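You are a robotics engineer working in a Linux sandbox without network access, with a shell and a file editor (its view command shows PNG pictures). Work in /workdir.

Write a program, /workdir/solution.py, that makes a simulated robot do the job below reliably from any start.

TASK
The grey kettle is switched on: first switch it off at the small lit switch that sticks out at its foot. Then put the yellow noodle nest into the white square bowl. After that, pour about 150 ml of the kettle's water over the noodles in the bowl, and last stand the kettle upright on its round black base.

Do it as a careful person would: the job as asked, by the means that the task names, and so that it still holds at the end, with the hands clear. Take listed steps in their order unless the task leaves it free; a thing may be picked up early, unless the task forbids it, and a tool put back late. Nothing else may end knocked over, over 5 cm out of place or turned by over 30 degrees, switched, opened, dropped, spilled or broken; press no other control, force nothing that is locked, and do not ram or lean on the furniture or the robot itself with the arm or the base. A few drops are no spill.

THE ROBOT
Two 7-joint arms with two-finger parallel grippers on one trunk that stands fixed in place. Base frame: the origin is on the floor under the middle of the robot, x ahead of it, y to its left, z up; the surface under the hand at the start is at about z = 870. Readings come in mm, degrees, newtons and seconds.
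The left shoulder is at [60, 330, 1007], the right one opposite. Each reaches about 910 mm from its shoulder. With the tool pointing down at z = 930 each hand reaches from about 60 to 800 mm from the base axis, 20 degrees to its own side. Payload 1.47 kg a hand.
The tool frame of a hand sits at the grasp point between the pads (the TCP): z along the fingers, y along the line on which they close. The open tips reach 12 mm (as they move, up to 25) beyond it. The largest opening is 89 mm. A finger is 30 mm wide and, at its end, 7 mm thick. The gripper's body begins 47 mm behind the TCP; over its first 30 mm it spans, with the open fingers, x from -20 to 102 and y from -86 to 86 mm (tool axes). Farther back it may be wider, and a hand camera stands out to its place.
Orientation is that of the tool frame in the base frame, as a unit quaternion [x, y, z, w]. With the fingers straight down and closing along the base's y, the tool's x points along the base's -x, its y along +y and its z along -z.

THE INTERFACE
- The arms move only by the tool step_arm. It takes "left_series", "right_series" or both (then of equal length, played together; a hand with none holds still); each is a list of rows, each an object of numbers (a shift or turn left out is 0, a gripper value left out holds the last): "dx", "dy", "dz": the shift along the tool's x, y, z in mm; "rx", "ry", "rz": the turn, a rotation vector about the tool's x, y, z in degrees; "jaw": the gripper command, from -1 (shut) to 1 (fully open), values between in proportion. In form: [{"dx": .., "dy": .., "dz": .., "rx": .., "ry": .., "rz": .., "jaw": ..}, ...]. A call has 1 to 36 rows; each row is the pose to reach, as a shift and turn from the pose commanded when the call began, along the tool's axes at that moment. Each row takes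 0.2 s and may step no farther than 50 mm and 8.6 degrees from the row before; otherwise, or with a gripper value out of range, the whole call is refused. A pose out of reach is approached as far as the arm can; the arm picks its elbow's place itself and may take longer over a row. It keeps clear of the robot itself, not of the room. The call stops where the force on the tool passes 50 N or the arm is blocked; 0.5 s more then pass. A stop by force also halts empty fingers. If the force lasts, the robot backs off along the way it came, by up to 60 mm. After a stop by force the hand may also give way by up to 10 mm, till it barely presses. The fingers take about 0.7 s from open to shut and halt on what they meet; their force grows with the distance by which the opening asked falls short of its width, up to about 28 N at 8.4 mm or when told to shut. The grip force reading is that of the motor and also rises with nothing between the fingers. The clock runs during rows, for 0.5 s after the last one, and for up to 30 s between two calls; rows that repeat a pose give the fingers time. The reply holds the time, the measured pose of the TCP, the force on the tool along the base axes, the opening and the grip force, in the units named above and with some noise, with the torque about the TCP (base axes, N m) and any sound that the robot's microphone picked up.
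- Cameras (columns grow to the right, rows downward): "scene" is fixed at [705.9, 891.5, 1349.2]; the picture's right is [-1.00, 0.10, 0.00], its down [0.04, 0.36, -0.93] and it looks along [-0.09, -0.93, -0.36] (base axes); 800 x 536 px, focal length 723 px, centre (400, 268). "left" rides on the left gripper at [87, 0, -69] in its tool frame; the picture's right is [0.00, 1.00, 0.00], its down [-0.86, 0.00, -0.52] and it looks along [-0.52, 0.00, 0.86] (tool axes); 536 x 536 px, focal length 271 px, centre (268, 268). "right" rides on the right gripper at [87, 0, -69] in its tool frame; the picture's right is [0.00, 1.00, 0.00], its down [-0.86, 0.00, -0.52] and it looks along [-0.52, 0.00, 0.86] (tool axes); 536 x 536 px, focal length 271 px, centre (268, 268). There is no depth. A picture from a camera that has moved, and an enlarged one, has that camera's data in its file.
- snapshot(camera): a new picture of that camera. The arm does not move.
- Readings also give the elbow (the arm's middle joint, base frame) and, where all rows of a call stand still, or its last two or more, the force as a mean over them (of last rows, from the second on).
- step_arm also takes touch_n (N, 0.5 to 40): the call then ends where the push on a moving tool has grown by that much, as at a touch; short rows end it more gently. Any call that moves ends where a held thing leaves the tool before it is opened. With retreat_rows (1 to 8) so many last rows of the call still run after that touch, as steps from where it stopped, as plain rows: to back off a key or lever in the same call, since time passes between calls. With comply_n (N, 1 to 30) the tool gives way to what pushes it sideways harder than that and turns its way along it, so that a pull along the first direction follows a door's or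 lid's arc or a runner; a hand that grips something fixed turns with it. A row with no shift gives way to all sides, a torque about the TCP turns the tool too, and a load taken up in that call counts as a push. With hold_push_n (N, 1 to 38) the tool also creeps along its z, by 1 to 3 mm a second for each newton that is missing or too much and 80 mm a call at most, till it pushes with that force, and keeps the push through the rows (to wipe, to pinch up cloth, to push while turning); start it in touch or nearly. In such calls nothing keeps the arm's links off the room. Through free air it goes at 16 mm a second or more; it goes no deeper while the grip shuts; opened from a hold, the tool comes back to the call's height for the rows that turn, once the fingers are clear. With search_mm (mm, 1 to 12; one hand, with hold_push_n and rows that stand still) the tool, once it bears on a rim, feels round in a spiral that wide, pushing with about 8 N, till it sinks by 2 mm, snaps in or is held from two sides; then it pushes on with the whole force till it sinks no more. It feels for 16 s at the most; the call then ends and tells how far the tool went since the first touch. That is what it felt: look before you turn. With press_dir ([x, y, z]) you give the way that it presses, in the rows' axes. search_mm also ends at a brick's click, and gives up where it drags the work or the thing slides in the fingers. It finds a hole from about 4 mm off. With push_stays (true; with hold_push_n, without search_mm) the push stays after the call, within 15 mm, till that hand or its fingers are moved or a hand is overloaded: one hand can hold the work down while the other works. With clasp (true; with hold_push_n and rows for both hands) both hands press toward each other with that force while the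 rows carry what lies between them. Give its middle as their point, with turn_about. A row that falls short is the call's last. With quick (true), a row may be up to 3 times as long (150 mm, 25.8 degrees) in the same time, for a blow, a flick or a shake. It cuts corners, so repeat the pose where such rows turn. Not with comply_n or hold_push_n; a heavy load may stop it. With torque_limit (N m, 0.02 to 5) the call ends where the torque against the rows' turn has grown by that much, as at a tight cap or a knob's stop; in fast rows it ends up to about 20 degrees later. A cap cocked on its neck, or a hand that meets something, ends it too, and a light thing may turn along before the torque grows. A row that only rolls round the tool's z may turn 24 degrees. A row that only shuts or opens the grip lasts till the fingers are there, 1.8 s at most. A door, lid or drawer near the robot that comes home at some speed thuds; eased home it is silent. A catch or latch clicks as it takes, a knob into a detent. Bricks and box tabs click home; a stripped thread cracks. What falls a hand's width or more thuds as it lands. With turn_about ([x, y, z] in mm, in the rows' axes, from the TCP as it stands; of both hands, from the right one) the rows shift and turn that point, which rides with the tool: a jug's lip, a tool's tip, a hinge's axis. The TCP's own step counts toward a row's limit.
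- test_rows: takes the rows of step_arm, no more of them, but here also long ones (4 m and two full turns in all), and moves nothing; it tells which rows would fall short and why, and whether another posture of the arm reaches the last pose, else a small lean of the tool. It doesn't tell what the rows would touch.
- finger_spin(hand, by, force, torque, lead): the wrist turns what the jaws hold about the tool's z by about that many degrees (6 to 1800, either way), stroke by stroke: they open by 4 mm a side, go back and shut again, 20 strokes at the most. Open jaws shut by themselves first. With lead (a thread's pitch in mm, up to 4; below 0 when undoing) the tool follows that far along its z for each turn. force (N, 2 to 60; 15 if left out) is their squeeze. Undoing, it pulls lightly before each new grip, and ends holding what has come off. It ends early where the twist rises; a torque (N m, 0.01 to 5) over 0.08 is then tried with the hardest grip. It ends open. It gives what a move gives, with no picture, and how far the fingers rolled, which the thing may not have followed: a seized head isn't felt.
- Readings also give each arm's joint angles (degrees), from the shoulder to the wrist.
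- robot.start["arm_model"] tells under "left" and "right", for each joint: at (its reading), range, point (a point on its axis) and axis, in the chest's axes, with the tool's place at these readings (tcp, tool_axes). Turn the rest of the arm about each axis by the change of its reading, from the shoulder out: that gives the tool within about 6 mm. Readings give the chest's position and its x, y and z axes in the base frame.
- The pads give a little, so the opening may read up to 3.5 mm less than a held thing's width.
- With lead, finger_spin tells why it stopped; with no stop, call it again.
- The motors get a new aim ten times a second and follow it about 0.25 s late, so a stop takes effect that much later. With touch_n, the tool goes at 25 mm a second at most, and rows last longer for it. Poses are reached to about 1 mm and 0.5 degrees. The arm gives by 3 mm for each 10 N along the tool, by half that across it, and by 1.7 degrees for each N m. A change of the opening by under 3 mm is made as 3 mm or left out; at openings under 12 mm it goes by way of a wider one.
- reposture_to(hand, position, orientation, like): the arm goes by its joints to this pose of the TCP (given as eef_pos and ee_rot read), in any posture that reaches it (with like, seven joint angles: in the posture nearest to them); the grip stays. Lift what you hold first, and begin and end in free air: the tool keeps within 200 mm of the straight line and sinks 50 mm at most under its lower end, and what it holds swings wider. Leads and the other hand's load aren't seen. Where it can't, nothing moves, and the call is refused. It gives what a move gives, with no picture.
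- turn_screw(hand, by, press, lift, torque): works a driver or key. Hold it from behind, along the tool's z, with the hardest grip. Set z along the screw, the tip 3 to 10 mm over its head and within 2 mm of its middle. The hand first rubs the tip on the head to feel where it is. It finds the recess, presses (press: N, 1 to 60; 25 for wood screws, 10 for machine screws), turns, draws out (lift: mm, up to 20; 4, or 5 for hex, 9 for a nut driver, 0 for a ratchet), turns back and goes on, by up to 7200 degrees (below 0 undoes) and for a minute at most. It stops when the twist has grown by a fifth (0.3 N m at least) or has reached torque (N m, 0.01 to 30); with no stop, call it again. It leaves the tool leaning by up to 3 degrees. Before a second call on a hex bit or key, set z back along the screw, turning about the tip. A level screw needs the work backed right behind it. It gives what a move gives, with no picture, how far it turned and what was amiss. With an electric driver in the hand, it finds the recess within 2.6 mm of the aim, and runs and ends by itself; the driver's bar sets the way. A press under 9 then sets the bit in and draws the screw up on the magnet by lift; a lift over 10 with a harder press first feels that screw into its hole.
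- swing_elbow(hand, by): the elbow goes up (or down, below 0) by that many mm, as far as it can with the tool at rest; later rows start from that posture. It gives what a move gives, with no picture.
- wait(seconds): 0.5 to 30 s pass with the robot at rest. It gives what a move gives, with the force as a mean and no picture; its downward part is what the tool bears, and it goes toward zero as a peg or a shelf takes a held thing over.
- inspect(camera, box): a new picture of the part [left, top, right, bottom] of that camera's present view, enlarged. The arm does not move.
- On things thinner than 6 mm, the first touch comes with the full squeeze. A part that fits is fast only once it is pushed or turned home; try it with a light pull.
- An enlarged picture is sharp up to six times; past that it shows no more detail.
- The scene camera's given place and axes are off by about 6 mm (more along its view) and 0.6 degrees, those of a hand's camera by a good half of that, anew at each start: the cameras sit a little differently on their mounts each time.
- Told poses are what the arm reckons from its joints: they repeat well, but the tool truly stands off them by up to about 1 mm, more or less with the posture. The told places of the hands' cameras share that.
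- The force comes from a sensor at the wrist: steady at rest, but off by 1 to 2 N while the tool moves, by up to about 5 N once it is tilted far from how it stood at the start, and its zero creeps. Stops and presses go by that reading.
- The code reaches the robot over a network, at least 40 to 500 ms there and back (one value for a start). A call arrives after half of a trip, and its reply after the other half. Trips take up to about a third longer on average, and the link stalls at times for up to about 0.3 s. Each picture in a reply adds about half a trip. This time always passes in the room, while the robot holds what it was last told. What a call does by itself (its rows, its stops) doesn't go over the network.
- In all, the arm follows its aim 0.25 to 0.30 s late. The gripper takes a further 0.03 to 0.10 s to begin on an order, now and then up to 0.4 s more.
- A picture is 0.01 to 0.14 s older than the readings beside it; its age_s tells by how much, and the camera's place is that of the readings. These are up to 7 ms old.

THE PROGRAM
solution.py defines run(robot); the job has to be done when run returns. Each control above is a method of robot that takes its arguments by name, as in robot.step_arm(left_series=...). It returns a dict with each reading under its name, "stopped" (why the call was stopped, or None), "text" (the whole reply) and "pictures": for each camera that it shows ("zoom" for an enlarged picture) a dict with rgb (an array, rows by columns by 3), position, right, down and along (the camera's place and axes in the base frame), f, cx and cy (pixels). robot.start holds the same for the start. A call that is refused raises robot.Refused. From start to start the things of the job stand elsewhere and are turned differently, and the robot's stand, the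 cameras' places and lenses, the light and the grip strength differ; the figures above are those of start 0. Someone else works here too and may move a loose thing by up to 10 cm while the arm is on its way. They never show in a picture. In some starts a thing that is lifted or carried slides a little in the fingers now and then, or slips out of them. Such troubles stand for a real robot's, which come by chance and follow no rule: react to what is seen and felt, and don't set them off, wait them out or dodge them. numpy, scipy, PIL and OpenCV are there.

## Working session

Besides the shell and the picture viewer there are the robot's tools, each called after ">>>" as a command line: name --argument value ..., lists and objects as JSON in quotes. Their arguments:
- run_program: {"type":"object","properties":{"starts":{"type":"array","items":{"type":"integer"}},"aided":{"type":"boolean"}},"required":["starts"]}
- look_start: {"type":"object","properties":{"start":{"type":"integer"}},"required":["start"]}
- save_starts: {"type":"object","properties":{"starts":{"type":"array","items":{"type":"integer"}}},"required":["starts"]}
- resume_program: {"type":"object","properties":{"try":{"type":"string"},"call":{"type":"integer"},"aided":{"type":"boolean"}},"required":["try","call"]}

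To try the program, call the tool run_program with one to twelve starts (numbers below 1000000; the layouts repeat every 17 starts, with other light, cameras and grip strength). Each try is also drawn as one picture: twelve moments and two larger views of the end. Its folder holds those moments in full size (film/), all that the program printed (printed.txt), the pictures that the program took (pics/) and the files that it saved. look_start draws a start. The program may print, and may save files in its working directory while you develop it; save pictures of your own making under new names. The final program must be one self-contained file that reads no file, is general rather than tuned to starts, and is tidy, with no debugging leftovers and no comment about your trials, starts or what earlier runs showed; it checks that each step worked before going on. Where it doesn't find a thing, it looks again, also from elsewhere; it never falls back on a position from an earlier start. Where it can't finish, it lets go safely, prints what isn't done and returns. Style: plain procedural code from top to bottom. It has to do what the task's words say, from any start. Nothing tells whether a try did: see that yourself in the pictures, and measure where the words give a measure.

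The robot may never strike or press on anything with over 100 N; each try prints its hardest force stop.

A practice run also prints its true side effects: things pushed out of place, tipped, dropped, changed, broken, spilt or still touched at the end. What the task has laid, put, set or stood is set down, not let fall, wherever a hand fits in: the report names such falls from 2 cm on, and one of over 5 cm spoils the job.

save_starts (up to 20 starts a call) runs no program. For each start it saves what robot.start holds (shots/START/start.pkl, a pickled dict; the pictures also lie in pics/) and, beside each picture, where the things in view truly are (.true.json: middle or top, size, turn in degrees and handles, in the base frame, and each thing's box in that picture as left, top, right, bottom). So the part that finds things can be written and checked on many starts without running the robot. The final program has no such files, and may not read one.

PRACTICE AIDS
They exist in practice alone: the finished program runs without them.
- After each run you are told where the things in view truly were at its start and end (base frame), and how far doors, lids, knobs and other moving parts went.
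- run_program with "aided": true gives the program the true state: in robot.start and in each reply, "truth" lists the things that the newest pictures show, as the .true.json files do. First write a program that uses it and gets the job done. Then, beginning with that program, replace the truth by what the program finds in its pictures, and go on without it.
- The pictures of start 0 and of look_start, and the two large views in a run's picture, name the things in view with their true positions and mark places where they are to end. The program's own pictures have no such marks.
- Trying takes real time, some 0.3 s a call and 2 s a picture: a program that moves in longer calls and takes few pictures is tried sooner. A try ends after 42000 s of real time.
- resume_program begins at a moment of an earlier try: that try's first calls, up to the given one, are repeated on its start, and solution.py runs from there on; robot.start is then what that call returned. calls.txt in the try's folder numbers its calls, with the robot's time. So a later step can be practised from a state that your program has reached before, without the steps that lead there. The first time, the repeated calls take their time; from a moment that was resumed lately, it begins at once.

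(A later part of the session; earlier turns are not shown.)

```bash
cd /workdir; cat p2_shapes.py
```

```text
# ---------------------------------------------------------------- shapes
# A thing's frame has its origin under its middle; the kettle's x points to its handle.

RIM = TABLE + 69
BOWL_HALF, BOWL_CORNER = 58.0, 25.0
NEST_WIDTH, NEST_HEIGHT = 64.0, 28.0
SEAT = TABLE + 16                      # the kettle's foot on its base
BASE_RADIUS, BASE_TOP = 89.5, TABLE + 23
LIP = np.array([-79.0, 0.0, 194.0])
SWITCH_HEADING, GAUGE_HEADING = -60.0, -101.0
LAMP = toward(SWITCH_HEADING) * 105 + UP * 18
HANDLE, HANDLE_SLANT = np.array([124.0, -2.0, 128.0]), 3.0


def placed(pose, points):
    return pose[0] + np.asarray(points, float) @ pose[1].T


def circle(radius, z, count=24):
    angles = np.linspace(0, 2 * np.pi, count, endpoint=False)
    return np.c_[radius * np.cos(angles), radius * np.sin(angles), np.full(count, z)]


def body_radius(z):
    return np.interp(z, [18, 195], [78, 60])


def block(xs, ys, zs):
    return np.stack(np.meshgrid(*(np.linspace(*span, 5) for span in (xs, ys, zs))), -1).reshape(-1, 3)


def kettle_hull():
    rings = [circle(body_radius(z), z) for z in np.linspace(0, 195, 14)]
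    return np.vstack(rings + [block((-79, -62), (-10, 10), (170, 195)), block((110, 140), (-12, 12), (25, 190))])


def finger_hull(gap):
    finger = np.vstack([block((-16, 16), (0, 14), (-25, 27 - gap / 8)), block((-14, 14), (0, 30), (-45, -25)),
                        block((-8, 8), (15, 47), (-75, -42))]) + [0, gap / 2, 0]
    return np.vstack([finger, finger * [1, -1, 1]])


def hand_hull(gap):
    body = [block((-22, 32), (-50, 50), (-85, -47)), block((-36, 36), (-50, 50), (-150, -110)),
            block((-54, -32), (-18, 18), (-119, -81)), block((-40, 40), (-40, 40), (-250, -150))]
    return np.vstack([finger_hull(gap), block((77, 105), (-15, 15), (-98, -68)), *body])


def off_upright(beside, above):
    """Least distance to an upright solid, from the points' distances beside and above it."""
    return float(np.hypot(np.maximum(beside, 0), np.maximum(above, 0)).min())


def off_bowl(points, bowl):
    local = np.abs(placed(inverse(bowl), points)[:, :2]) - (BOWL_HALF - BOWL_CORNER)
    return off_upright(np.linalg.norm(np.maximum(local, 0), axis=1) - BOWL_CORNER, points[:, 2] - RIM)


def off_base(points, base):
    return off_upright(np.linalg.norm((points - base[0])[:, :2], axis=1) - BASE_RADIUS, points[:, 2] - BASE_TOP)


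def off_kettle(points, kettle):
    local = placed(inverse(kettle), points)
    return min(off_upright(np.hypot(local[:, 0], local[:, 1]) - body_radius(local[:, 2]), local[:, 2] - 230),
               off_upright(np.hypot(local[:, 0] - np.clip(local[:, 0], 0, 127), local[:, 1]) - 12, local[:, 2] - 190))


def tilt_of(pose):
    return float(np.degrees(np.arccos(np.clip(pose[1][2, 2], -1, 1))))


def kettle_now():
    return compose(hand_pose("right"), state["held"]) if "held" in state else state["kettle"]
```

```bash
cd /workdir; cat p3_vision.py
```

```text
# ---------------------------------------------------------------- pictures

def project(picture, points):
    line = np.asarray(points, float) - picture["position"]
    depth = np.maximum(line @ picture["along"], 1.0)
    return np.stack([picture["cx"] - 0.5 + picture["f"] * (line @ picture["right"]) / depth,
                     picture["cy"] - 0.5 + picture["f"] * (line @ picture["down"]) / depth], -1)


def sample(image, pixels):
    """The image's values at a table of pixels, and 0 outside it."""
    pixels = np.clip(pixels, -9, 9999).astype(np.float32)
    return cv2.remap(image, pixels[..., 0], pixels[..., 1], cv2.INTER_LINEAR)


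def covered(picture, points):
    """A mask of the pixels behind the convex hull of the points."""
    hull = cv2.convexHull(np.clip(project(picture, points), -9999, 9999).astype(np.int32))
    return cv2.fillConvexPoly(np.zeros_like(picture["open"]), hull, 1)


def camera_data(raw, camera):
    """Where a picture's camera truly is, as far as its mount has been measured."""
    picture = {name: np.array(raw[name], float) for name in ("position", "right", "down", "along", "f", "cx", "cy")}
    if camera in state["mount"]:
        tool = hand_pose(camera)
        shift, spin = compose(compose(tool, state["mount"][camera]), inverse(tool))
        picture.update({name: spin @ picture[name] for name in ("right", "down", "along")},
                       position=shift + spin @ picture["position"])
    return picture


def prepared(raw, camera):
    """The picture with its brightness, its yellow parts and a mask of what the camera's own hand does not hide."""
    picture = camera_data(raw, camera)
    picture["rgb"] = np.asarray(raw["rgb"], np.float32)
    picture["light"] = np.log(picture["rgb"].mean(axis=2) + 12)
    red, green, blue = cv2.split(cv2.GaussianBlur(picture["rgb"], (0, 0), 1))
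    picture["yellow"] = np.float32((green - blue > 0.25 * red + 4) & (red > green) & (green > 0.65 * red))
    picture["open"] = np.pad(np.ones(np.subtract(red.shape, 6), np.float32), 3)
    if camera in SIDE:
        gap = reading(camera, "finger_gap")
        finger = [block((-17, 17), (-2, 13), (-45, 26 - gap / 8)), block((-14, 17), (0, 26), (-45, -20)),
                  block((-10, 14), (15, 50), (-70, -46))]
        for part in [(part + [0, gap / 2, 0]) * [1, side, 1] for part in finger for side in (1, -1)] + [
                block((-24, 34), (-62, 62), (-75, -46))]:
            picture["open"] *= 1 - covered(picture, placed(hand_pose(camera), part))
    return picture


def view(camera):
    return prepared(call("snapshot", camera=camera)["pictures"][camera], camera)


def close_view(hand, points):
    """An enlarged picture of the part of the hand camera's view that holds the points."""
    eye, axes = compose(hand_pose(hand), (HAND_CAMERA, turn([0, -CAMERA_DIP, 0])))
    pixels = project(dict(position=eye, right=axes[:, 1], down=-axes[:, 0], along=axes[:, 2], f=271, cx=268, cy=268), points)
    box = np.r_[np.clip(pixels.min(axis=0) - 15, 0, 496), np.clip(pixels.max(axis=0) + 15, 40, 536)]
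    return prepared(call("inspect", camera=hand, box=box.astype(int).tolist())["pictures"]["zoom"], hand)


# ---------------------------------------------------------------- outlines
# An outline is a table of points on a thing's edges, in the thing's frame, as seen from eye. A row holds
# the place, the edge's direction, the direction to its darker side, and how sure it is that this side is darker.

def edge(points, dark, sure=1.0):
    along = np.gradient(points, axis=0)
    return np.c_[points, along / np.linalg.norm(along, axis=1, keepdims=True),
                 np.broadcast_to(dark, points.shape), np.full(len(points), sure)]


def straight(begin, end, count, dark, sure=1.0):
    return edge(np.linspace(begin, end, count), dark, sure)


def moved_outline(pose, outline):
    return np.c_[placed(pose, outline[:, :3]), outline[:, 3:6] @ pose[1].T, outline[:, 6:9] @ pose[1].T, outline[:, 9]]


def finger_outline(eye):
    """The wide open fingers, in the tool frame."""
    edges = [((11, 44.4, 12), (-8, 44.4, 12), 1), ((-15, 44.4, 5), (-15, 44.4, -18), 1),
             ((15, 51.4, 9), (15, 51.4, 1), -1), ((15, 52.8, -5), (15, 52.8, -19), -1)]
    return np.vstack([straight(np.multiply(begin, [1, side, 1]), np.multiply(end, [1, side, 1]), 12, [0, side * out, 0])
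                      for side in (1, -1) for begin, end, out in edges])


def bowl_outline(eye):
    out = circle(1, 0, 80)
    return edge(out * (BOWL_HALF - 0.6) / np.linalg.norm(out, 5, axis=1, keepdims=True) + UP * 67.5, out, 0.25)


def disc_outline(eye, radius, low, high):
    """A dark disc: the far half of its top and the near half of its foot."""
    out = circle(1, 0, 72)
    near = out @ eye > radius
    return np.vstack([edge(out * radius + UP * high, -out)[~near], edge(out * radius + UP * low, -out)[near]])


def base_outline(eye):
    return disc_outline(eye, BASE_RADIUS, 1, 21.7)


def nest_outline(eye):
    return disc_outline(eye, NEST_WIDTH / 2 - 1.5, 4, NEST_HEIGHT - 5)


def on_body(heading, z, across=0.0):
    return toward(heading) * body_radius(z) + toward(heading + 90) * across + UP * z


def body_outline(eye, marks=True):
    """The kettle's flanks, the black band at its foot, its lid's edge and the gauge on its side."""
    parts = [edge(circle(78, 18, 72), -UP), edge(circle(59.7, 197, 72), UP)]
    for side in (1, -1):
        flank = heading_of(eye) + side * np.degrees(np.arccos(min(1, (80 - eye[2] / 10) / np.hypot(eye[0], eye[1]))))
        parts.append(straight(on_body(flank, 35), on_body(flank, 175), 20, -toward(flank), 0))
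        if marks:
            parts.append(straight(on_body(GAUGE_HEADING, 40, 12 * side), on_body(GAUGE_HEADING, 140, 12 * side), 14,
                                  -side * toward(GAUGE_HEADING + 90)))
    parts = np.vstack(parts)
    facing = np.sum(parts[:, :2] * (eye - parts[:, :3])[:, :2], axis=1) / np.linalg.norm(eye - parts[:, :3], axis=1)
    return parts[(parts[:, 9] == 0) | (facing > 15)]


def kettle_outline(eye):
    """The body, and what it does not hide of the handle and the switch."""
    parts = []
    for begin, end, radius, count in (([72, 0, 178.5], [98, 0, 178.5], 11, 6), ([122, 0, 145], [125.8, 0, 65], 11, 18),
                                      ([88, 0, 38], [104, 0, 38], 8, 4)):
        across = np.cross(np.subtract(end, begin), np.subtract(begin, eye))
        across *= radius / np.linalg.norm(across)
        parts += [straight(begin + out, end + out, count, -out / radius) for out in (across, -across)]
    for side in (1, -1):
        parts.append(moved_outline((np.zeros(3), turn(UP * SWITCH_HEADING)),
                                   straight([101, 12.5 * side, 19], [120, 12.5 * side, 16], 6, [0, -side, 0])))
    parts = np.vstack(parts)
    rays = parts[:, None, :3] + (eye - parts[:, None, :3]) * np.linspace(0, 0.6, 25)[:, None]
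    behind = (np.hypot(rays[..., 0], rays[..., 1]) < body_radius(rays[..., 2]) + 3) & (rays[..., 2] < 215)
    return np.vstack([body_outline(eye), parts[~behind.any(axis=1)]])


# ---------------------------------------------------------------- matching outlines

def drawn(picture, outline, shifts=0.0):
    """The outline's pixels, and at each the edge's normal toward its lighter side."""
    pixels, ahead, darker = (project(picture, shifts + outline[:, :3] + step) for step in (0, outline[:, 3:6], outline[:, 6:9]))
    normals = (ahead - pixels)[..., ::-1] * [1, -1]
    return pixels, normals * (np.sign(np.sum(normals * (pixels - darker), axis=-1)) / (np.linalg.norm(normals, axis=-1) + 1e-9))[..., None]


def outline_at(picture, outline_of, pose):
    return moved_outline(pose, outline_of(placed(inverse(pose), picture["position"])))


def search(picture, outline_of, centre, radius, headings):
    """The few upright poses around centre at which the outline best follows the picture's edges."""
    blur = max(0.8, 1.5 * picture["f"] / np.linalg.norm(centre - picture["position"]))
    slope = np.dstack(np.gradient(cv2.GaussianBlur(picture["light"], (0, 0), blur))[::-1]) * blur
    slope = np.dstack([slope / (np.linalg.norm(slope, axis=2, keepdims=True) + 0.02), np.ones_like(picture["open"])])
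    slope = np.float32(slope * picture["open"][..., None])
    steps = np.arange(-radius, radius + 1, 4 if radius < 300 else 5)
    shifts = np.stack(np.meshgrid(steps, steps, [0]), -1).reshape(-1, 1, 3)
    shifts = shifts[np.linalg.norm(shifts[:, 0], axis=1) <= radius]
    scores = []
    for heading in headings:
        outline = outline_at(picture, outline_of, (centre, turn(UP * heading)))[::2]
        pixels, normals = drawn(picture, outline, shifts)
        there = sample(slope, pixels)
        rise, sure = np.sum(there[..., :2] * normals, axis=-1), outline[:, 9] / 2
        merit = sure * rise + (1 - sure) * (2 * rise ** 2 - np.sum(there[..., :2] ** 2, axis=-1))
        scores.append(merit.sum(axis=1) / np.sqrt(there[..., 2].sum(axis=1) + 10))
    scores, poses = np.array(scores), []
    for _ in range(3):
        row, column = np.unravel_index(scores.argmax(), scores.shape)
        poses.append((centre + shifts[column, 0], turn(UP * headings[row])))
        scores[:, np.linalg.norm(shifts[:, 0] - shifts[column, 0], axis=1) < 12] = -np.inf
    return poses


def edges_near(picture, outline, reach):
    """For each visible point of the outline: its place, the best edge pixel within reach, the normal, and if there is one."""
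    pixels, normals = drawn(picture, outline)
    offsets = np.arange(-reach - 1, reach + 1.1, 0.5)
    lines = pixels[:, None] + normals[:, None] * offsets[:, None]
    profiles = np.array([sample(picture["light"], lines + normals[:, None, ::-1] * [step, -step]) for step in (-2, 0, 2)])
    rises = profiles[..., 4:] - profiles[..., :-4]
    strength = np.maximum(rises.mean(axis=0), -rises.mean(axis=0) * (1 - outline[:, 9:]))
    peaks = ((strength > 0.035 + 0.08 * outline[:, 9:] ** 2) & (strength > 1.2 * np.ptp(rises, axis=0)))[:, 1:-1]
    peaks &= (strength[:, 1:-1] >= strength[:, :-2]) & (strength[:, 1:-1] > strength[:, 2:])
    best = (peaks * np.sqrt(np.abs(strength[:, 1:-1])) * np.exp(-(offsets[3:-3] / reach) ** 2)).argmax(axis=1)
    before, at, after = (np.take_along_axis(strength, best[:, None] + step, 1)[:, 0] for step in (0, 1, 2))
    shift = offsets[3 + best] + np.clip(0.25 * (after - before) / np.maximum(2 * at - before - after, 1e-6), -0.25, 0.25)
    seen = sample(picture["open"], lines[:, [2, len(offsets) // 2, -3]]).min(axis=1) > 0.99
    return outline[seen, :3], (pixels + normals * shift[:, None])[seen], normals[seen], peaks.any(axis=1)[seen]


def fit(picture, outline_of, pose, slack, reaches=(8, 5, 3, 2)):
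    """Move the pose, by about slack along and about its own axes, till the outline lies on the picture's edges.

    Gives the pose, the share of the outline that is in view, and the share of that which lies on an edge.
    """
    slack = np.array(slack, float)
    change, free = np.zeros(6), np.flatnonzero(slack)

    def moved(change):
        return compose(pose, (change[:3], turn(change[3:])))

    def misses(change):
        return np.sum((project(picture, placed(moved(change), points)) - targets) * normals, axis=1)

    for reach in reaches:
        outline = outline_at(picture, outline_of, moved(change))
        points, targets, normals, found = edges_near(picture, outline, reach)
        if found.sum() < 8:
            return pose, 0.0, 0.0
        points = placed(inverse(moved(change)), points)
        for _ in range(4):
            miss = misses(change)
            slopes = np.array([misses(change + 0.1 * np.eye(6)[k]) - miss for k in free]) / 0.1
            weights = found / (1 + (miss / (0.3 * reach)) ** 2) ** 2
            change[free] -= np.linalg.solve((slopes * weights) @ slopes.T + np.diag(4 / slack[free] ** 2),
                                            slopes @ (weights * miss) + 4 * change[free] / slack[free] ** 2)
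    tolerance = max(1.0, 0.8 * picture["f"] / np.linalg.norm(placed(moved(change), points[0]) - picture["position"]))
    return moved(change), len(found) / len(outline), float(np.mean(found & (np.abs(misses(change)) < tolerance)))


# ---------------------------------------------------------------- finding the things

COUNTER = np.array([580.0, 50.0, TABLE])  # the middle of the work space
NEAR, ANYWHERE = 170, 450                 # search radii
VIEWS = ((-5, 290), (20, 290), (0, 150), (-30, 290), (0, 0))  # turn from the shoulder's line, distance back


def without(picture, mask):
    return dict(picture, open=picture["open"] * (1 - cv2.dilate(mask, np.ones((7, 7), np.uint8))))


def without_kettle(picture):
    return without(picture, covered(picture, placed(kettle_now(), kettle_hull())))


def guesses(picture, thing, centre, radius):
    """Rough poses of the thing that the picture suggests around centre."""
    def plain_body(eye):
        return body_outline(eye, marks=False)

    if thing == "kettle":
        bodies = [fit(picture, plain_body, pose, [10, 10, 4, 0, 0, 0])[0]
                  for pose in search(picture, plain_body, centre, radius, [0])]
        return [search(picture, kettle_outline, body[0], 0, range(0, 360, 3))[0] for body in bodies]
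    if thing == "bowl":
        return search(picture, bowl_outline, centre, radius, range(0, 90, 9))
    return search(picture, base_outline if thing == "base" else nest_outline, centre, radius, [0])


def match(picture, thing, guess):
    """The thing's pose near the guess, the share of it that is in view, and how well it matches."""
    if thing == "kettle":
        return fit(picture, kettle_outline, guess, [10, 10, 4, 1, 1, 5])
    if thing == "bowl":
        return fit(picture, bowl_outline, guess, [10, 10, 1, 0, 0, 8])
    if thing == "base":
        return fit(picture, base_outline, guess, [10, 10, 0, 0, 0, 0])
    pose, seen, _ = fit(picture, nest_outline, guess, [10, 10, 2, 0, 0, 0], (12, 8, 8))
    inner, outer = (covered(picture, placed(pose, np.vstack([circle(r, 8), circle(r, 20)]))) * picture["open"]
                    for r in (27, 45))
    filled = np.sum(inner * picture["yellow"]) / (inner.sum() + 1)
    return pose, seen, filled * min(1, 1.8 * inner.sum() / (np.sum(outer * picture["yellow"]) + 1))


def spot(picture, thing, radius=NEAR, doubt=0.5):
    """Note where the thing stands, if the picture shows it; a weaker match will do where it stood before."""
    if thing == "nest":
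        picture = dict(picture, light=-cv2.GaussianBlur(picture["yellow"], (0, 0), 1))
    elif thing != "kettle":
        picture = without(without_kettle(picture) if "held" in state else picture, picture["yellow"])
    old = state[thing]
    found = [match(picture, thing, old)]
    if found[0][1] < 0.4 or found[0][2] < (0.62 if thing == "kettle" else 0.8):
        centre = at_height(COUNTER if radius == ANYWHERE else old[0], old[0][2])
        found += [match(picture, thing, guess) for guess in guesses(picture, thing, centre, radius)]
    pose, seen, quality = max(found, key=lambda item: (item[2] - 0.3) * np.sqrt(item[1]) if item[1] > 0.35 else -1)
    if seen <= 0.35 or quality < doubt - 0.12 * (apart(pose[0], old[0]) < 6):
        return False
    state[thing] = at_height(pose[0], old[0][2]), turn(UP * heading_of(pose[1][:, 0]))
    return True


def survey():
    """Measure the hand cameras' mounts by the fingers that they see, and find the things roughly."""
    pictures = state["robot"].start["pictures"]
    for hand in SIDE:
        tool = hand_pose(hand)
        picture = prepared(pictures[hand], None)
        fingers, _, quality = fit(picture, finger_outline, tool, [8, 8, 8, 0, 0, 0], (20, 12, 6, 3, 2))
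        if quality > 0.3:
            state["mount"][hand] = compose(inverse(fingers), tool)
    picture = prepared(pictures["scene"], "scene")
    for thing, z in (("kettle", SEAT), ("bowl", TABLE), ("nest", TABLE)):
        state[thing] = at_height(COUNTER, z), np.eye(3)
        spot(picture, thing, ANYWHERE, doubt=0.35)


def go_to_view(hand, point, offset, back):
    """Bring the hand's camera high over the counter, back mm short of the point; tells whether it got there."""
    heading = heading_of(point - shoulder(hand)) - offset * SIDE[hand]
    pose = camera_pose(at_height(point - toward(heading) * back, TABLE + 370), heading,
                       np.degrees(np.arctan2(330, back)) + 13)
    return off_kettle(placed(pose, hand_hull(89)), kettle_now()) > 30 and travel(hand, pose)


def overlook(hand, thing):
    """Find the thing from one place after another, helped by the scene camera; gives the picture that shows it."""
    for number, (offset, back) in enumerate(VIEWS * 2):
        if number == 1:
            park("right" if hand == "left" else "left")
            spot(view("scene"), thing, ANYWHERE, doubt=0.35)
        if number == len(VIEWS):
            state[thing] = at_height(COUNTER, state[thing][0][2]), state[thing][1]
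        if go_to_view(hand, state[thing][0], offset, back):
            picture = view(hand)
            if spot(picture, thing) or spot(picture, thing, ANYWHERE, doubt=0.6):
                return picture
    raise Failed(f"the {thing} is nowhere to be seen")


def find(thing, hand, picture=None):
    if not spot(picture or view(hand), thing):
        overlook(hand, thing)


def stands_still(thing, hand):
    """Look at the thing again; tells whether it is where it was, and the hand too."""
    old = state[thing]
    if spot(view(hand), thing):
        return apart(old[0], state[thing][0]) < 12
    overlook(hand, thing)
    return False


def lamp_is_lit(picture):
    """Whether the switch bears a bright dot with dark all round it."""
    points = LAMP + block((-5, 5), (-5, 5), (-3, 3))[:, None] + np.vstack([np.zeros(3), circle(7, 0, 12)])
    light = sample(picture["light"], project(picture, placed(state["kettle"], points)))
    return (light[:, 0] - light[:, 1:].max(axis=1)).max() > 0.6


def crowding(picture, point, heading):
    """How much of the counter under the open fingers is dark or coloured, and so may be some other thing."""
    feet = np.vstack([block((-18, 18), (44 * side, 60 * side), (0, 15)) for side in (1, -1)])
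    colours, around = (sample(picture["rgb"], project(picture, points)[None])[0]
                       for points in (placed((point, turn(UP * heading)), feet), point + circle(70, 0, 60)))
    blue_or_red = (colours[:, 2] > 1.4 * colours[:, 0]) | (colours[:, 0] > 2 * colours[:, 1])
    return float(np.mean(blue_or_red | (colours.mean(axis=1) < 0.45 * np.median(around.mean(axis=1)))))


def check_grip():
    """Measure with the left camera how the kettle sits in the right hand, since it may have slid."""
    def about_handle(eye):
        return moved_outline((-HANDLE, np.eye(3)), kettle_outline(eye + HANDLE))

    picture = close_view("left", placed(kettle_now(), kettle_hull() * 1.15 - UP * 15))
    handle = compose(kettle_now(), (HANDLE, np.eye(3)))
    slips = [(np.zeros(3), turn(spin)) for spin in np.vstack([np.zeros(3), np.eye(3) * 7, np.eye(3) * -7])]
    found = [fit(picture, about_handle, compose(handle, slip), [3, 4, 8, 4, 2, 4], (24, 14, 8, 4, 3))
             for slip in slips + [(-UP * 15, np.eye(3))]]
    pose, _, quality = max(found, key=lambda match: match[2])
    if quality > 0.4:
        state["held"] = compose(inverse(hand_pose("right")), compose(pose, (-HANDLE, np.eye(3))))


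def water_in_bowl():
    picture = close_view("left", placed(state["bowl"], circle(70, 69)))
    return None
```

```bash
cd /workdir; cat p4_task.py
```

```text
# ---------------------------------------------------------------- into the bowl

LEANS = (0, 8, 16, 24)  # of a hand that points down, where it would not reach upright


def over(point, z, heading, lean):
    return at_height(point, z), tool_axes(heading, 90 - lean)


def wrapped(angle):
    return (angle + 180) % 360 - 180


def plan_entry(hand, lean):
    """A heading that puts the fingers into two corners of the bowl, or None."""
    bowl = state["bowl"]
    outward = heading_of(bowl[0] - shoulder(hand))
    corners = heading_of(bowl[1][:, 0]) + 45 + 90 * np.arange(4)
    for heading in sorted(corners, key=lambda heading: abs(wrapped(heading - outward)))[:3]:
        high, low = (over(bowl[0], z, heading, lean) for z in (RIM + 95, TABLE + 33))
        if (off_kettle(placed(low, hand_hull(66)), state["kettle"]) > 15
                and posture(hand, [aloft(hand, high), high, low]) is not None):
            return heading
    return None


def enter_bowl(hand, lean, gap=None):
    """Lower the fingers, with what they hold, into the bowl; tells whether they got there."""
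    for _ in range(5):
        heading = plan_entry(hand, lean)
        if heading is None or not hover(hand, *(over(state["bowl"][0], z, heading, lean) for z in (RIM + 95, TABLE + 33)), gap=gap):
            return False
        if not stands_still("bowl", hand):
            continue
        move(hand, over(state["bowl"][0], RIM + 42, heading, lean), mm=14, gap=gap)
        if not stands_still("bowl", hand):
            continue
        move(hand, over(state["bowl"][0], RIM + 30, heading, lean), mm=8)
        feel(hand, over(state["bowl"][0], TABLE + 35, heading, lean), 5, 3)
        if hand_pose(hand)[0][2] < TABLE + 48:
            return True
        rise_clear(hand)
        find("bowl", hand)
    return False


def rise_clear(hand):
    here = hand_pose(hand)
    if here[0][2] < RIM + 90:
        move(hand, (at_height(here[0], RIM + 95), here[1]), mm=16)


# ---------------------------------------------------------------- the switch

SWITCH_GAP, SWITCH_PITCH, SWITCH_TRAVEL = 42, 43, 11


def pinch_pose(turned=0.0):
    """The fingers on both sides of the switch's paddle, turned with it about its pivot and twisted a little ahead."""
    pivot, spin = np.array([-73.0, 0.0, 22.0]), turn([0, turned, 0])
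    grip = (pivot + spin @ (np.array([-113.0, 0.0, 12.0]) - pivot),
            tool_axes(0, SWITCH_PITCH + turned + min(3, 0.75 * turned)))
    return compose(compose(state["kettle"], (np.zeros(3), turn(UP * (SWITCH_HEADING + 180)))), backed(grip, 11))


def backed(pose, mm):
    return pose[0] - pose[1][:, 2] * mm, pose[1]


def room_at_switch(bowl):
    return off_bowl(np.vstack([placed(backed(pinch_pose(), mm), hand_hull(SWITCH_GAP)) for mm in (0, 10, 20)]), bowl)


def way_from_switch():
    """The shortest shift of the bowl that leaves room for the hand at the switch."""
    behind = heading_of(state["kettle"][1][:, 0]) + SWITCH_HEADING
    shifts = (toward(behind + side) * mm for mm in range(0, 300, 4) for side in (0, -25, 25, -50))
    return next(shift for shift in shifts if room_at_switch(shifted(state["bowl"], shift)) > 14)


def slide_bowl(way):
    """Slide the bowl by way() with the fingers in two of its corners; gives how far it went."""
    hand, play = "right", 5
    lean = next((lean for lean in LEANS if plan_entry(hand, lean) is not None), None)
    if lean is None:
        raise Failed("the hand cannot reach into the bowl")
    if not enter_bowl(hand, lean, gap=66):
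        return np.zeros(3)
    before, shift, inside = state["bowl"][0], way(), shifted(hand_pose(hand), UP * 3)
    push = shift + toward(heading_of(shift)) * play * np.any(shift)
    follow(hand, glide(inside, [shifted(inside, push), shifted(inside, shift)], 5, 3, ease=False), touch_n=10)
    rise_clear(hand)
    state["bowl"] = shifted(state["bowl"], shift)
    find("bowl", hand)
    return state["bowl"][0] - before


def switch_is_clear(picture):
    """Whether the picture shows the kettle where it was, and no bowl in the hand's way."""
    old = state["kettle"]
    spot(picture, "bowl", doubt=0.65)
    return spot(picture, "kettle") and apart(old[0], state["kettle"][0]) < 12 and room_at_switch(state["bowl"]) > 4


def facing_switch():
    return shifted(backed(pinch_pose(), 115), UP * 40)


def flip_switch(hand):
    """Pinch the paddle and twist it up; lifting it alone would tip the kettle."""
    move(hand, backed(pinch_pose(), 75), mm=18, gap=SWITCH_GAP)
    picture = view(hand)
    if switch_is_clear(picture) and lamp_is_lit(picture):
        if follow(hand, glide(hand_pose(hand), [backed(pinch_pose(), 50), pinch_pose()], 5, 3, ease=False),
                  touch_n=4) and set_gap(hand, 0) > 20:
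            offset = compose(hand_pose(hand), inverse(pinch_pose()))
            follow(hand, [compose(offset, pinch_pose(turned)) for turned in np.linspace(1, SWITCH_TRAVEL, 10)])
        set_gap(hand, SWITCH_GAP)
    move(hand, backed(hand_pose(hand), 50), facing_switch(), mm=15)


def switch_off():
    hand, slid = "right", np.zeros(3)
    find("bowl", hand, overlook(hand, "kettle"))
    for _ in range(10):
        if room_at_switch(state["bowl"]) < 7:
            slid += slide_bowl(way_from_switch)
            continue
        if not hover(hand, facing_switch(), pinch_pose(), pinch_pose(SWITCH_TRAVEL), gap=SWITCH_GAP):
            raise Failed("the switch is out of reach")
        picture = view(hand)
        if not switch_is_clear(picture):
            find("bowl", hand, overlook(hand, "kettle"))
        elif lamp_is_lit(picture):
            flip_switch(hand)
        else:
            break
    else:
        raise Failed("the kettle's lamp stays lit")
    for _ in range(3):
        if np.linalg.norm(slid) > 10:
            slid += slide_bowl(lambda: -slid)


# ---------------------------------------------------------------- the nest

def plan_pick(tried, picture):
    """The hand, heading and lean with which the nest can be both taken and set into the bowl."""
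    nest = state["nest"][0]

    def trouble(heading):
        hull = placed(over(nest, TABLE + 28, heading, 0), hand_hull(82))
        return (2 * (min(off_bowl(hull, state["bowl"]), off_kettle(hull, state["kettle"])) < 5)
                + sum(abs(wrapped(2 * (heading - old))) < 50 for old in tried)
                + (0 if picture is None else round(crowding(picture, nest, heading), 1)))

    for lean in LEANS:
        for hand in ("left", "right"):
            if plan_entry(hand, lean) is None:
                continue
            for heading in sorted(heading_of(nest - shoulder(hand)) + np.array([0, 30, -30, 60, -60, 90, -90]), key=trouble):
                high, low = (over(nest, TABLE + height, heading, lean) for height in (140, 28))
                if posture(hand, [aloft(hand, high), high, low]) is not None:
                    return hand, heading, lean
    raise Failed("no hand reaches both the nest and the bowl")


def reach_nest(tried):
    """Bring an open hand close over the nest; gives the hand, its heading and its lean."""
    picture = None
    for _ in range(6):
        hand, heading, lean = plan_pick(tried, picture)
        park("right" if hand == "left" else "left")
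        if not hover(hand, *(over(state["nest"][0], TABLE + height, heading, lean) for height in (140, 28)), gap=82):
            continue
        set_gap(hand, 82)
        unseen, old, picture = picture is None, state["nest"], view(hand)
        if not spot(picture, "nest"):
            overlook(hand, "nest")
            picture = None
        elif not unseen and apart(old[0], state["nest"][0]) < 12:
            move(hand, over(state["nest"][0], TABLE + 70, heading, lean))
            if stands_still("nest", hand):
                return hand, heading, lean
            move(hand, aloft(hand, hand_pose(hand)))
            picture = None
    raise Failed("the hand cannot get to the nest")


def grip_nest(hand, heading, lean):
    """Shut the fingers step by step, so as not to crush the nest; tells whether they hold it."""
    move(hand, over(state["nest"][0], TABLE + 58, heading, lean), mm=10)
    if feel(hand, over(state["nest"][0], TABLE + 28, heading, lean), 5, 5):
        settle(hand, shifted(hand_pose(hand), UP * 6))
    return hand_pose(hand)[0][2] < TABLE + 42 and any(set_gap(hand, gap) > gap + 1.5 for gap in range(59, 20, -6))


def bring_nest(hand, lean):
    """Set the gripped nest into the bowl, or else back where it lay. A nest that slips out stops the arm."""
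    taken = hand_pose(hand)
    try:
        rise_clear(hand)
        if is_holding(hand) and enter_bowl(hand, lean):
            return
    except Failed:
        pass
    if is_holding(hand):
        rise_clear(hand)
        if not hover(hand, shifted(taken, UP * 110), taken):
            raise Failed("the nest can be set down neither in the bowl nor where it lay")
        feel(hand, taken, 5, 3)


def nest_into_bowl():
    tried = []
    for _ in range(6):
        hand, heading, lean = reach_nest(tried)
        if grip_nest(hand, heading, lean):
            bring_nest(hand, lean)
        else:
            tried.append(heading)
        set_gap(hand, reading(hand, "finger_gap") + 6)
        state["nest"] = at_height(hand_pose(hand)[0], TABLE), np.eye(3)
        rise_clear(hand)
        set_gap(hand, 82)
        find("nest", hand)
        if apart(state["nest"][0], state["bowl"][0]) < 150:
            find("bowl", hand)
        if apart(state["nest"][0], state["bowl"][0]) < 30:
            park("left")
            return
    raise Failed("the nest could not be brought into the bowl")


# ---------------------------------------------------------------- the kettle

AMOUNT = 150.0   # ml
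DRY_TILT = 55.0  # no water runs yet; the kettle is weighed here
LAST_TILT = 95.0


def hand_for(kettle):
    return compose(kettle, inverse(state["held"]))


def move_kettle(*goals, mm=10, degrees=2):
    """Take the held kettle through these poses; the arm's sag is taken out at the end."""
    move("right", *(hand_for(goal) for goal in goals), mm=mm, degrees=degrees)
    settle("right", hand_for(goals[-1]))


def watch(headings=(110, 125, 140)):
    """Put the left hand's camera where it sees both the bowl and the base, out of the kettle's way."""
    middle = (state["bowl"][0] + state["base"][0]) / 2
    for heading in headings:
        if travel("left", camera_pose(at_height(middle + toward(heading) * 350, TABLE + 330), heading + 180, 14, 180)):
            return
    raise Failed("the left hand cannot watch the kettle")


def watched_still(thing):
    """Look at the thing with the left camera; tells whether it shows where it was."""
    old = state[thing]
    return spot(view("left"), thing) and apart(old[0], state[thing][0]) < 12


def watch_for(thing):
    """Find the thing with the left camera, from other places if need be."""
    for heading in (140, 125, 100, 110):
        if spot(view("left"), thing):
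            return
        watch((heading, 125, 140))
    raise Failed(f"the {thing} is nowhere to be seen")


def handle_pose(pitch, back=0.0, up=0.0):
    """The hand at the handle from the side, one finger inside its loop."""
    return compose(state["kettle"], (HANDLE + [0, -back, up], turn([0, -HANDLE_SLANT, 0]) @ tool_axes(90, pitch)))


def face_handle(hand):
    """Swing in front of the handle; gives the steepest pitch at which the arm reaches it."""
    for pitch in (40, 33, 26):
        if travel(hand, handle_pose(pitch, 150, 50), handle_pose(pitch, 70), handle_pose(pitch, -3, 30), gap=46):
            return pitch
    raise Failed("the kettle's handle is out of reach")


def take_kettle():
    hand = "right"
    for _ in range(4):
        overlook(hand, "kettle")
        state["base"] = at_height(state["kettle"][0], TABLE), np.eye(3)
        watch()
        pitch = face_handle(hand)
        set_gap(hand, 46)
        if not stands_still("kettle", hand):
            continue
        move(hand, handle_pose(pitch, 70))
        if not stands_still("kettle", hand):
            continue
        grip = handle_pose(pitch)
        move(hand, handle_pose(pitch, 45), mm=10)
        feel(hand, grip, 5, 8)
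        if np.linalg.norm(hand_pose(hand)[0] - grip[0]) < 6 and 17 < set_gap(hand, 0) < 32:
            state["held"] = compose(inverse(hand_pose(hand)), state["kettle"])
            move_kettle(shifted(state["kettle"], UP * 28), mm=4)
            if weigh(hand, 1) < 5:
                raise Failed("the kettle did not come up with the hand")
            check_grip()
            return
        leave_handle()
    raise Failed("the kettle's handle could not be gripped")


def leave_handle():
    state["kettle"] = kettle_now()
    state.pop("held", None)
    set_gap("right", 46)
    here = hand_pose("right")
    back = -toward(heading_of(here[1][:, 2]))
    move("right", shifted(here, back * 70), shifted(here, back * 150 + UP * 50), mm=12)


def pouring_pose(heading, tilt):
    """The kettle with its lip over the bowl, as low as it can be at this tilt."""
    axes = turn(UP * heading) @ turn([0, -tilt, 0])
    margin = 15 + max(0, 60 - tilt) / 2
    for z in np.arange(RIM + 15, RIM + 300):
        pose = at_height(state["bowl"][0] + toward(heading) * 15, z) - axes @ LIP, axes
        hull = placed(pose, kettle_hull())
        if min(off_bowl(hull, state["bowl"]), off_base(hull, state["base"]), hull[:, 2].min() - TABLE - 15) > margin:
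            return pose


def plan_pour():
    """A heading of the handle at which the arm can do the whole tilt."""
    for offset in (0, -10, 10, -20, 20, -30):
        heading = heading_of(state["bowl"][0] - shoulder("right")) - 110 + offset
        path = [hand_for(pouring_pose(heading, tilt)) for tilt in range(0, 91, 15)]
        path.insert(0, hand_for(raised(kettle_now())))
        if predict("right", reading("right", "joint angles"), path) is not None:
            return heading
    raise Failed("the arm cannot tilt the kettle over the bowl")


def tilt_path(heading, end):
    begin = tilt_of(kettle_now())
    return [pouring_pose(heading, tilt) for tilt in np.linspace(begin, end, int(abs(end - begin) / 5) + 2)[1:]]


def raised(kettle):
    """The kettle higher than the bowl's rim, and a little nearer to the arm so that it reaches."""
    rise = max(0, RIM + 20 - kettle[0][2])
    return shifted(kettle, UP * rise - toward(heading_of(kettle[0] - shoulder("right"))) * rise * 0.4)


def right_kettle():
    """Raise the kettle clear of the bowl, wherever that is now, and turn it upright."""
    now = kettle_now()
    heading, lip = heading_of(now[1][:, 1]) - 90, placed(now, LIP)
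    path = []
    for tilt in np.linspace(tilt_of(now), 0, 7):
        axes = turn(UP * heading) @ turn([0, -tilt, 0])
        lowest = (kettle_hull() @ axes.T)[:, 2].min()
        path.append((at_height(lip - axes @ LIP, RIM + 35 - lowest), axes))
    move_kettle(*path)


def bring_over_bowl():
    """Tilt the kettle over the bowl, short of pouring; gives the heading of its handle."""
    for _ in range(5):
        watch_for("bowl")
        heading = plan_pour()
        move_kettle(raised(kettle_now()), pouring_pose(heading, 0))
        check_grip()
        if watched_still("bowl"):
            move_kettle(*tilt_path(heading, DRY_TILT))
            check_grip()
            if watched_still("bowl"):
                move_kettle(pouring_pose(heading, DRY_TILT))
                return heading
            right_kettle()
        move_kettle(raised(shifted(state["kettle"], UP * 28)))
        watch_for("bowl")
        watch()
    raise Failed("the bowl does not stay in its place")


def outflow(tilt):
    """The water in ml that the kettle's shape lets run out up to this tilt, counted from 75 degrees."""
    return 24 * (tilt - 75) - 0.33 * (tilt - 75) ** 2


def water_gone(tilts, weights):
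    """The likeliest amount poured, from noisy weights in ml at rising tilts, allowing for a steady drift."""
    noise, drift_spread = 20.0, 3.0
    tilts, onsets = np.array(tilts), np.arange(DRY_TILT + 5, LAST_TILT, 0.25)
    gone = np.maximum(0, outflow(tilts) - outflow(onsets)[:, None])
    rest, lean = weights + gone, tilts - tilts.mean()
    rest -= rest.mean(axis=1, keepdims=True)
    cost = np.sum(rest ** 2, axis=1) - (rest @ lean) ** 2 / (lean @ lean + (noise / drift_spread) ** 2)
    odds = np.exp((cost.min() - cost) / (2 * noise ** 2))
    return odds @ gone[:, -1] / odds.sum()


def pour():
    heading = bring_over_bowl()
    tilts, weights = [], []
    water_in_bowl()
    for tilt in np.arange(DRY_TILT + 1, LAST_TILT):
        follow("right", [hand_for(pouring_pose(heading, tilt))] * 2)
        weights.append(weigh("right", 1) * 1000 / 9.81)
        tilts.append(tilt_of(kettle_now()))
        gone = water_gone(tilts, weights)
        if tilt > 68:
            water_in_bowl()
        dlog("DEV", tilt, round(tilts[-1], 1), round(weights[-1]), round(gone))
        if gone > AMOUNT - 15:
            break
    call("wait", seconds=2)
    water_in_bowl()
    move_kettle(*tilt_path(heading, DRY_TILT), degrees=3)
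    check_grip()
    move_kettle(*tilt_path(heading, 0))
    water_in_bowl()


def set_kettle_down():
    """Line the kettle up just over its base, lower it till the base bears it, and let go."""
    axes = turn(UP * heading_of(state["kettle"][1][:, 0]))
    watch_for("base")
    move_kettle(raised((at_height(state["base"][0], SEAT + 28), axes)))
    for height in (28, 14, 14, 14, 14):
        check_grip()
        if not watched_still("base"):
            move_kettle(raised(kettle_now()))
            watch_for("base")
            move_kettle(raised((at_height(state["base"][0], SEAT + 28), axes)))
        miss = compose(inverse((at_height(state["base"][0], SEAT + 14), axes)), kettle_now())
        if np.linalg.norm(miss[0]) < 3 and tilt_of(miss) < 2:
            break
        move_kettle((at_height(state["base"][0], SEAT + height), axes), mm=5)
    feel("right", hand_for((at_height(state["base"][0], SEAT - 12), axes)), 2, 9)
    leave_handle()


def return_kettle():
    for attempt in range(3):
        if attempt:
            take_kettle()
        set_kettle_down()
        state["kettle"] = at_height(state["base"][0], SEAT), turn(UP * heading_of(state["kettle"][1][:, 0]))
        if spot(view("left"), "kettle") and apart(state["kettle"][0], state["base"][0]) < 9:
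            return
    raise Failed("the kettle does not sit in its base")


# ---------------------------------------------------------------- the job

def run(robot):
    state.update(robot=robot, readings=robot.start, model=robot.start["arm_model"],
                 chest=np.array(robot.start["chest position"]), mount={})
    steps = [("find the things", survey), ("switch the kettle off", switch_off),
             ("put the nest into the bowl", nest_into_bowl), ("lift the kettle", take_kettle),
             ("pour the water", pour), ("stand the kettle on its base", return_kettle)]
    for number, (_, step) in enumerate(steps):
        try:
            step()
        except (Failed, robot.Refused) as trouble:
            print(f"Stopped: {trouble}. Not done: {', '.join(name for name, _ in steps[number:])}.")
            break
    park("left")
    park("right")
```

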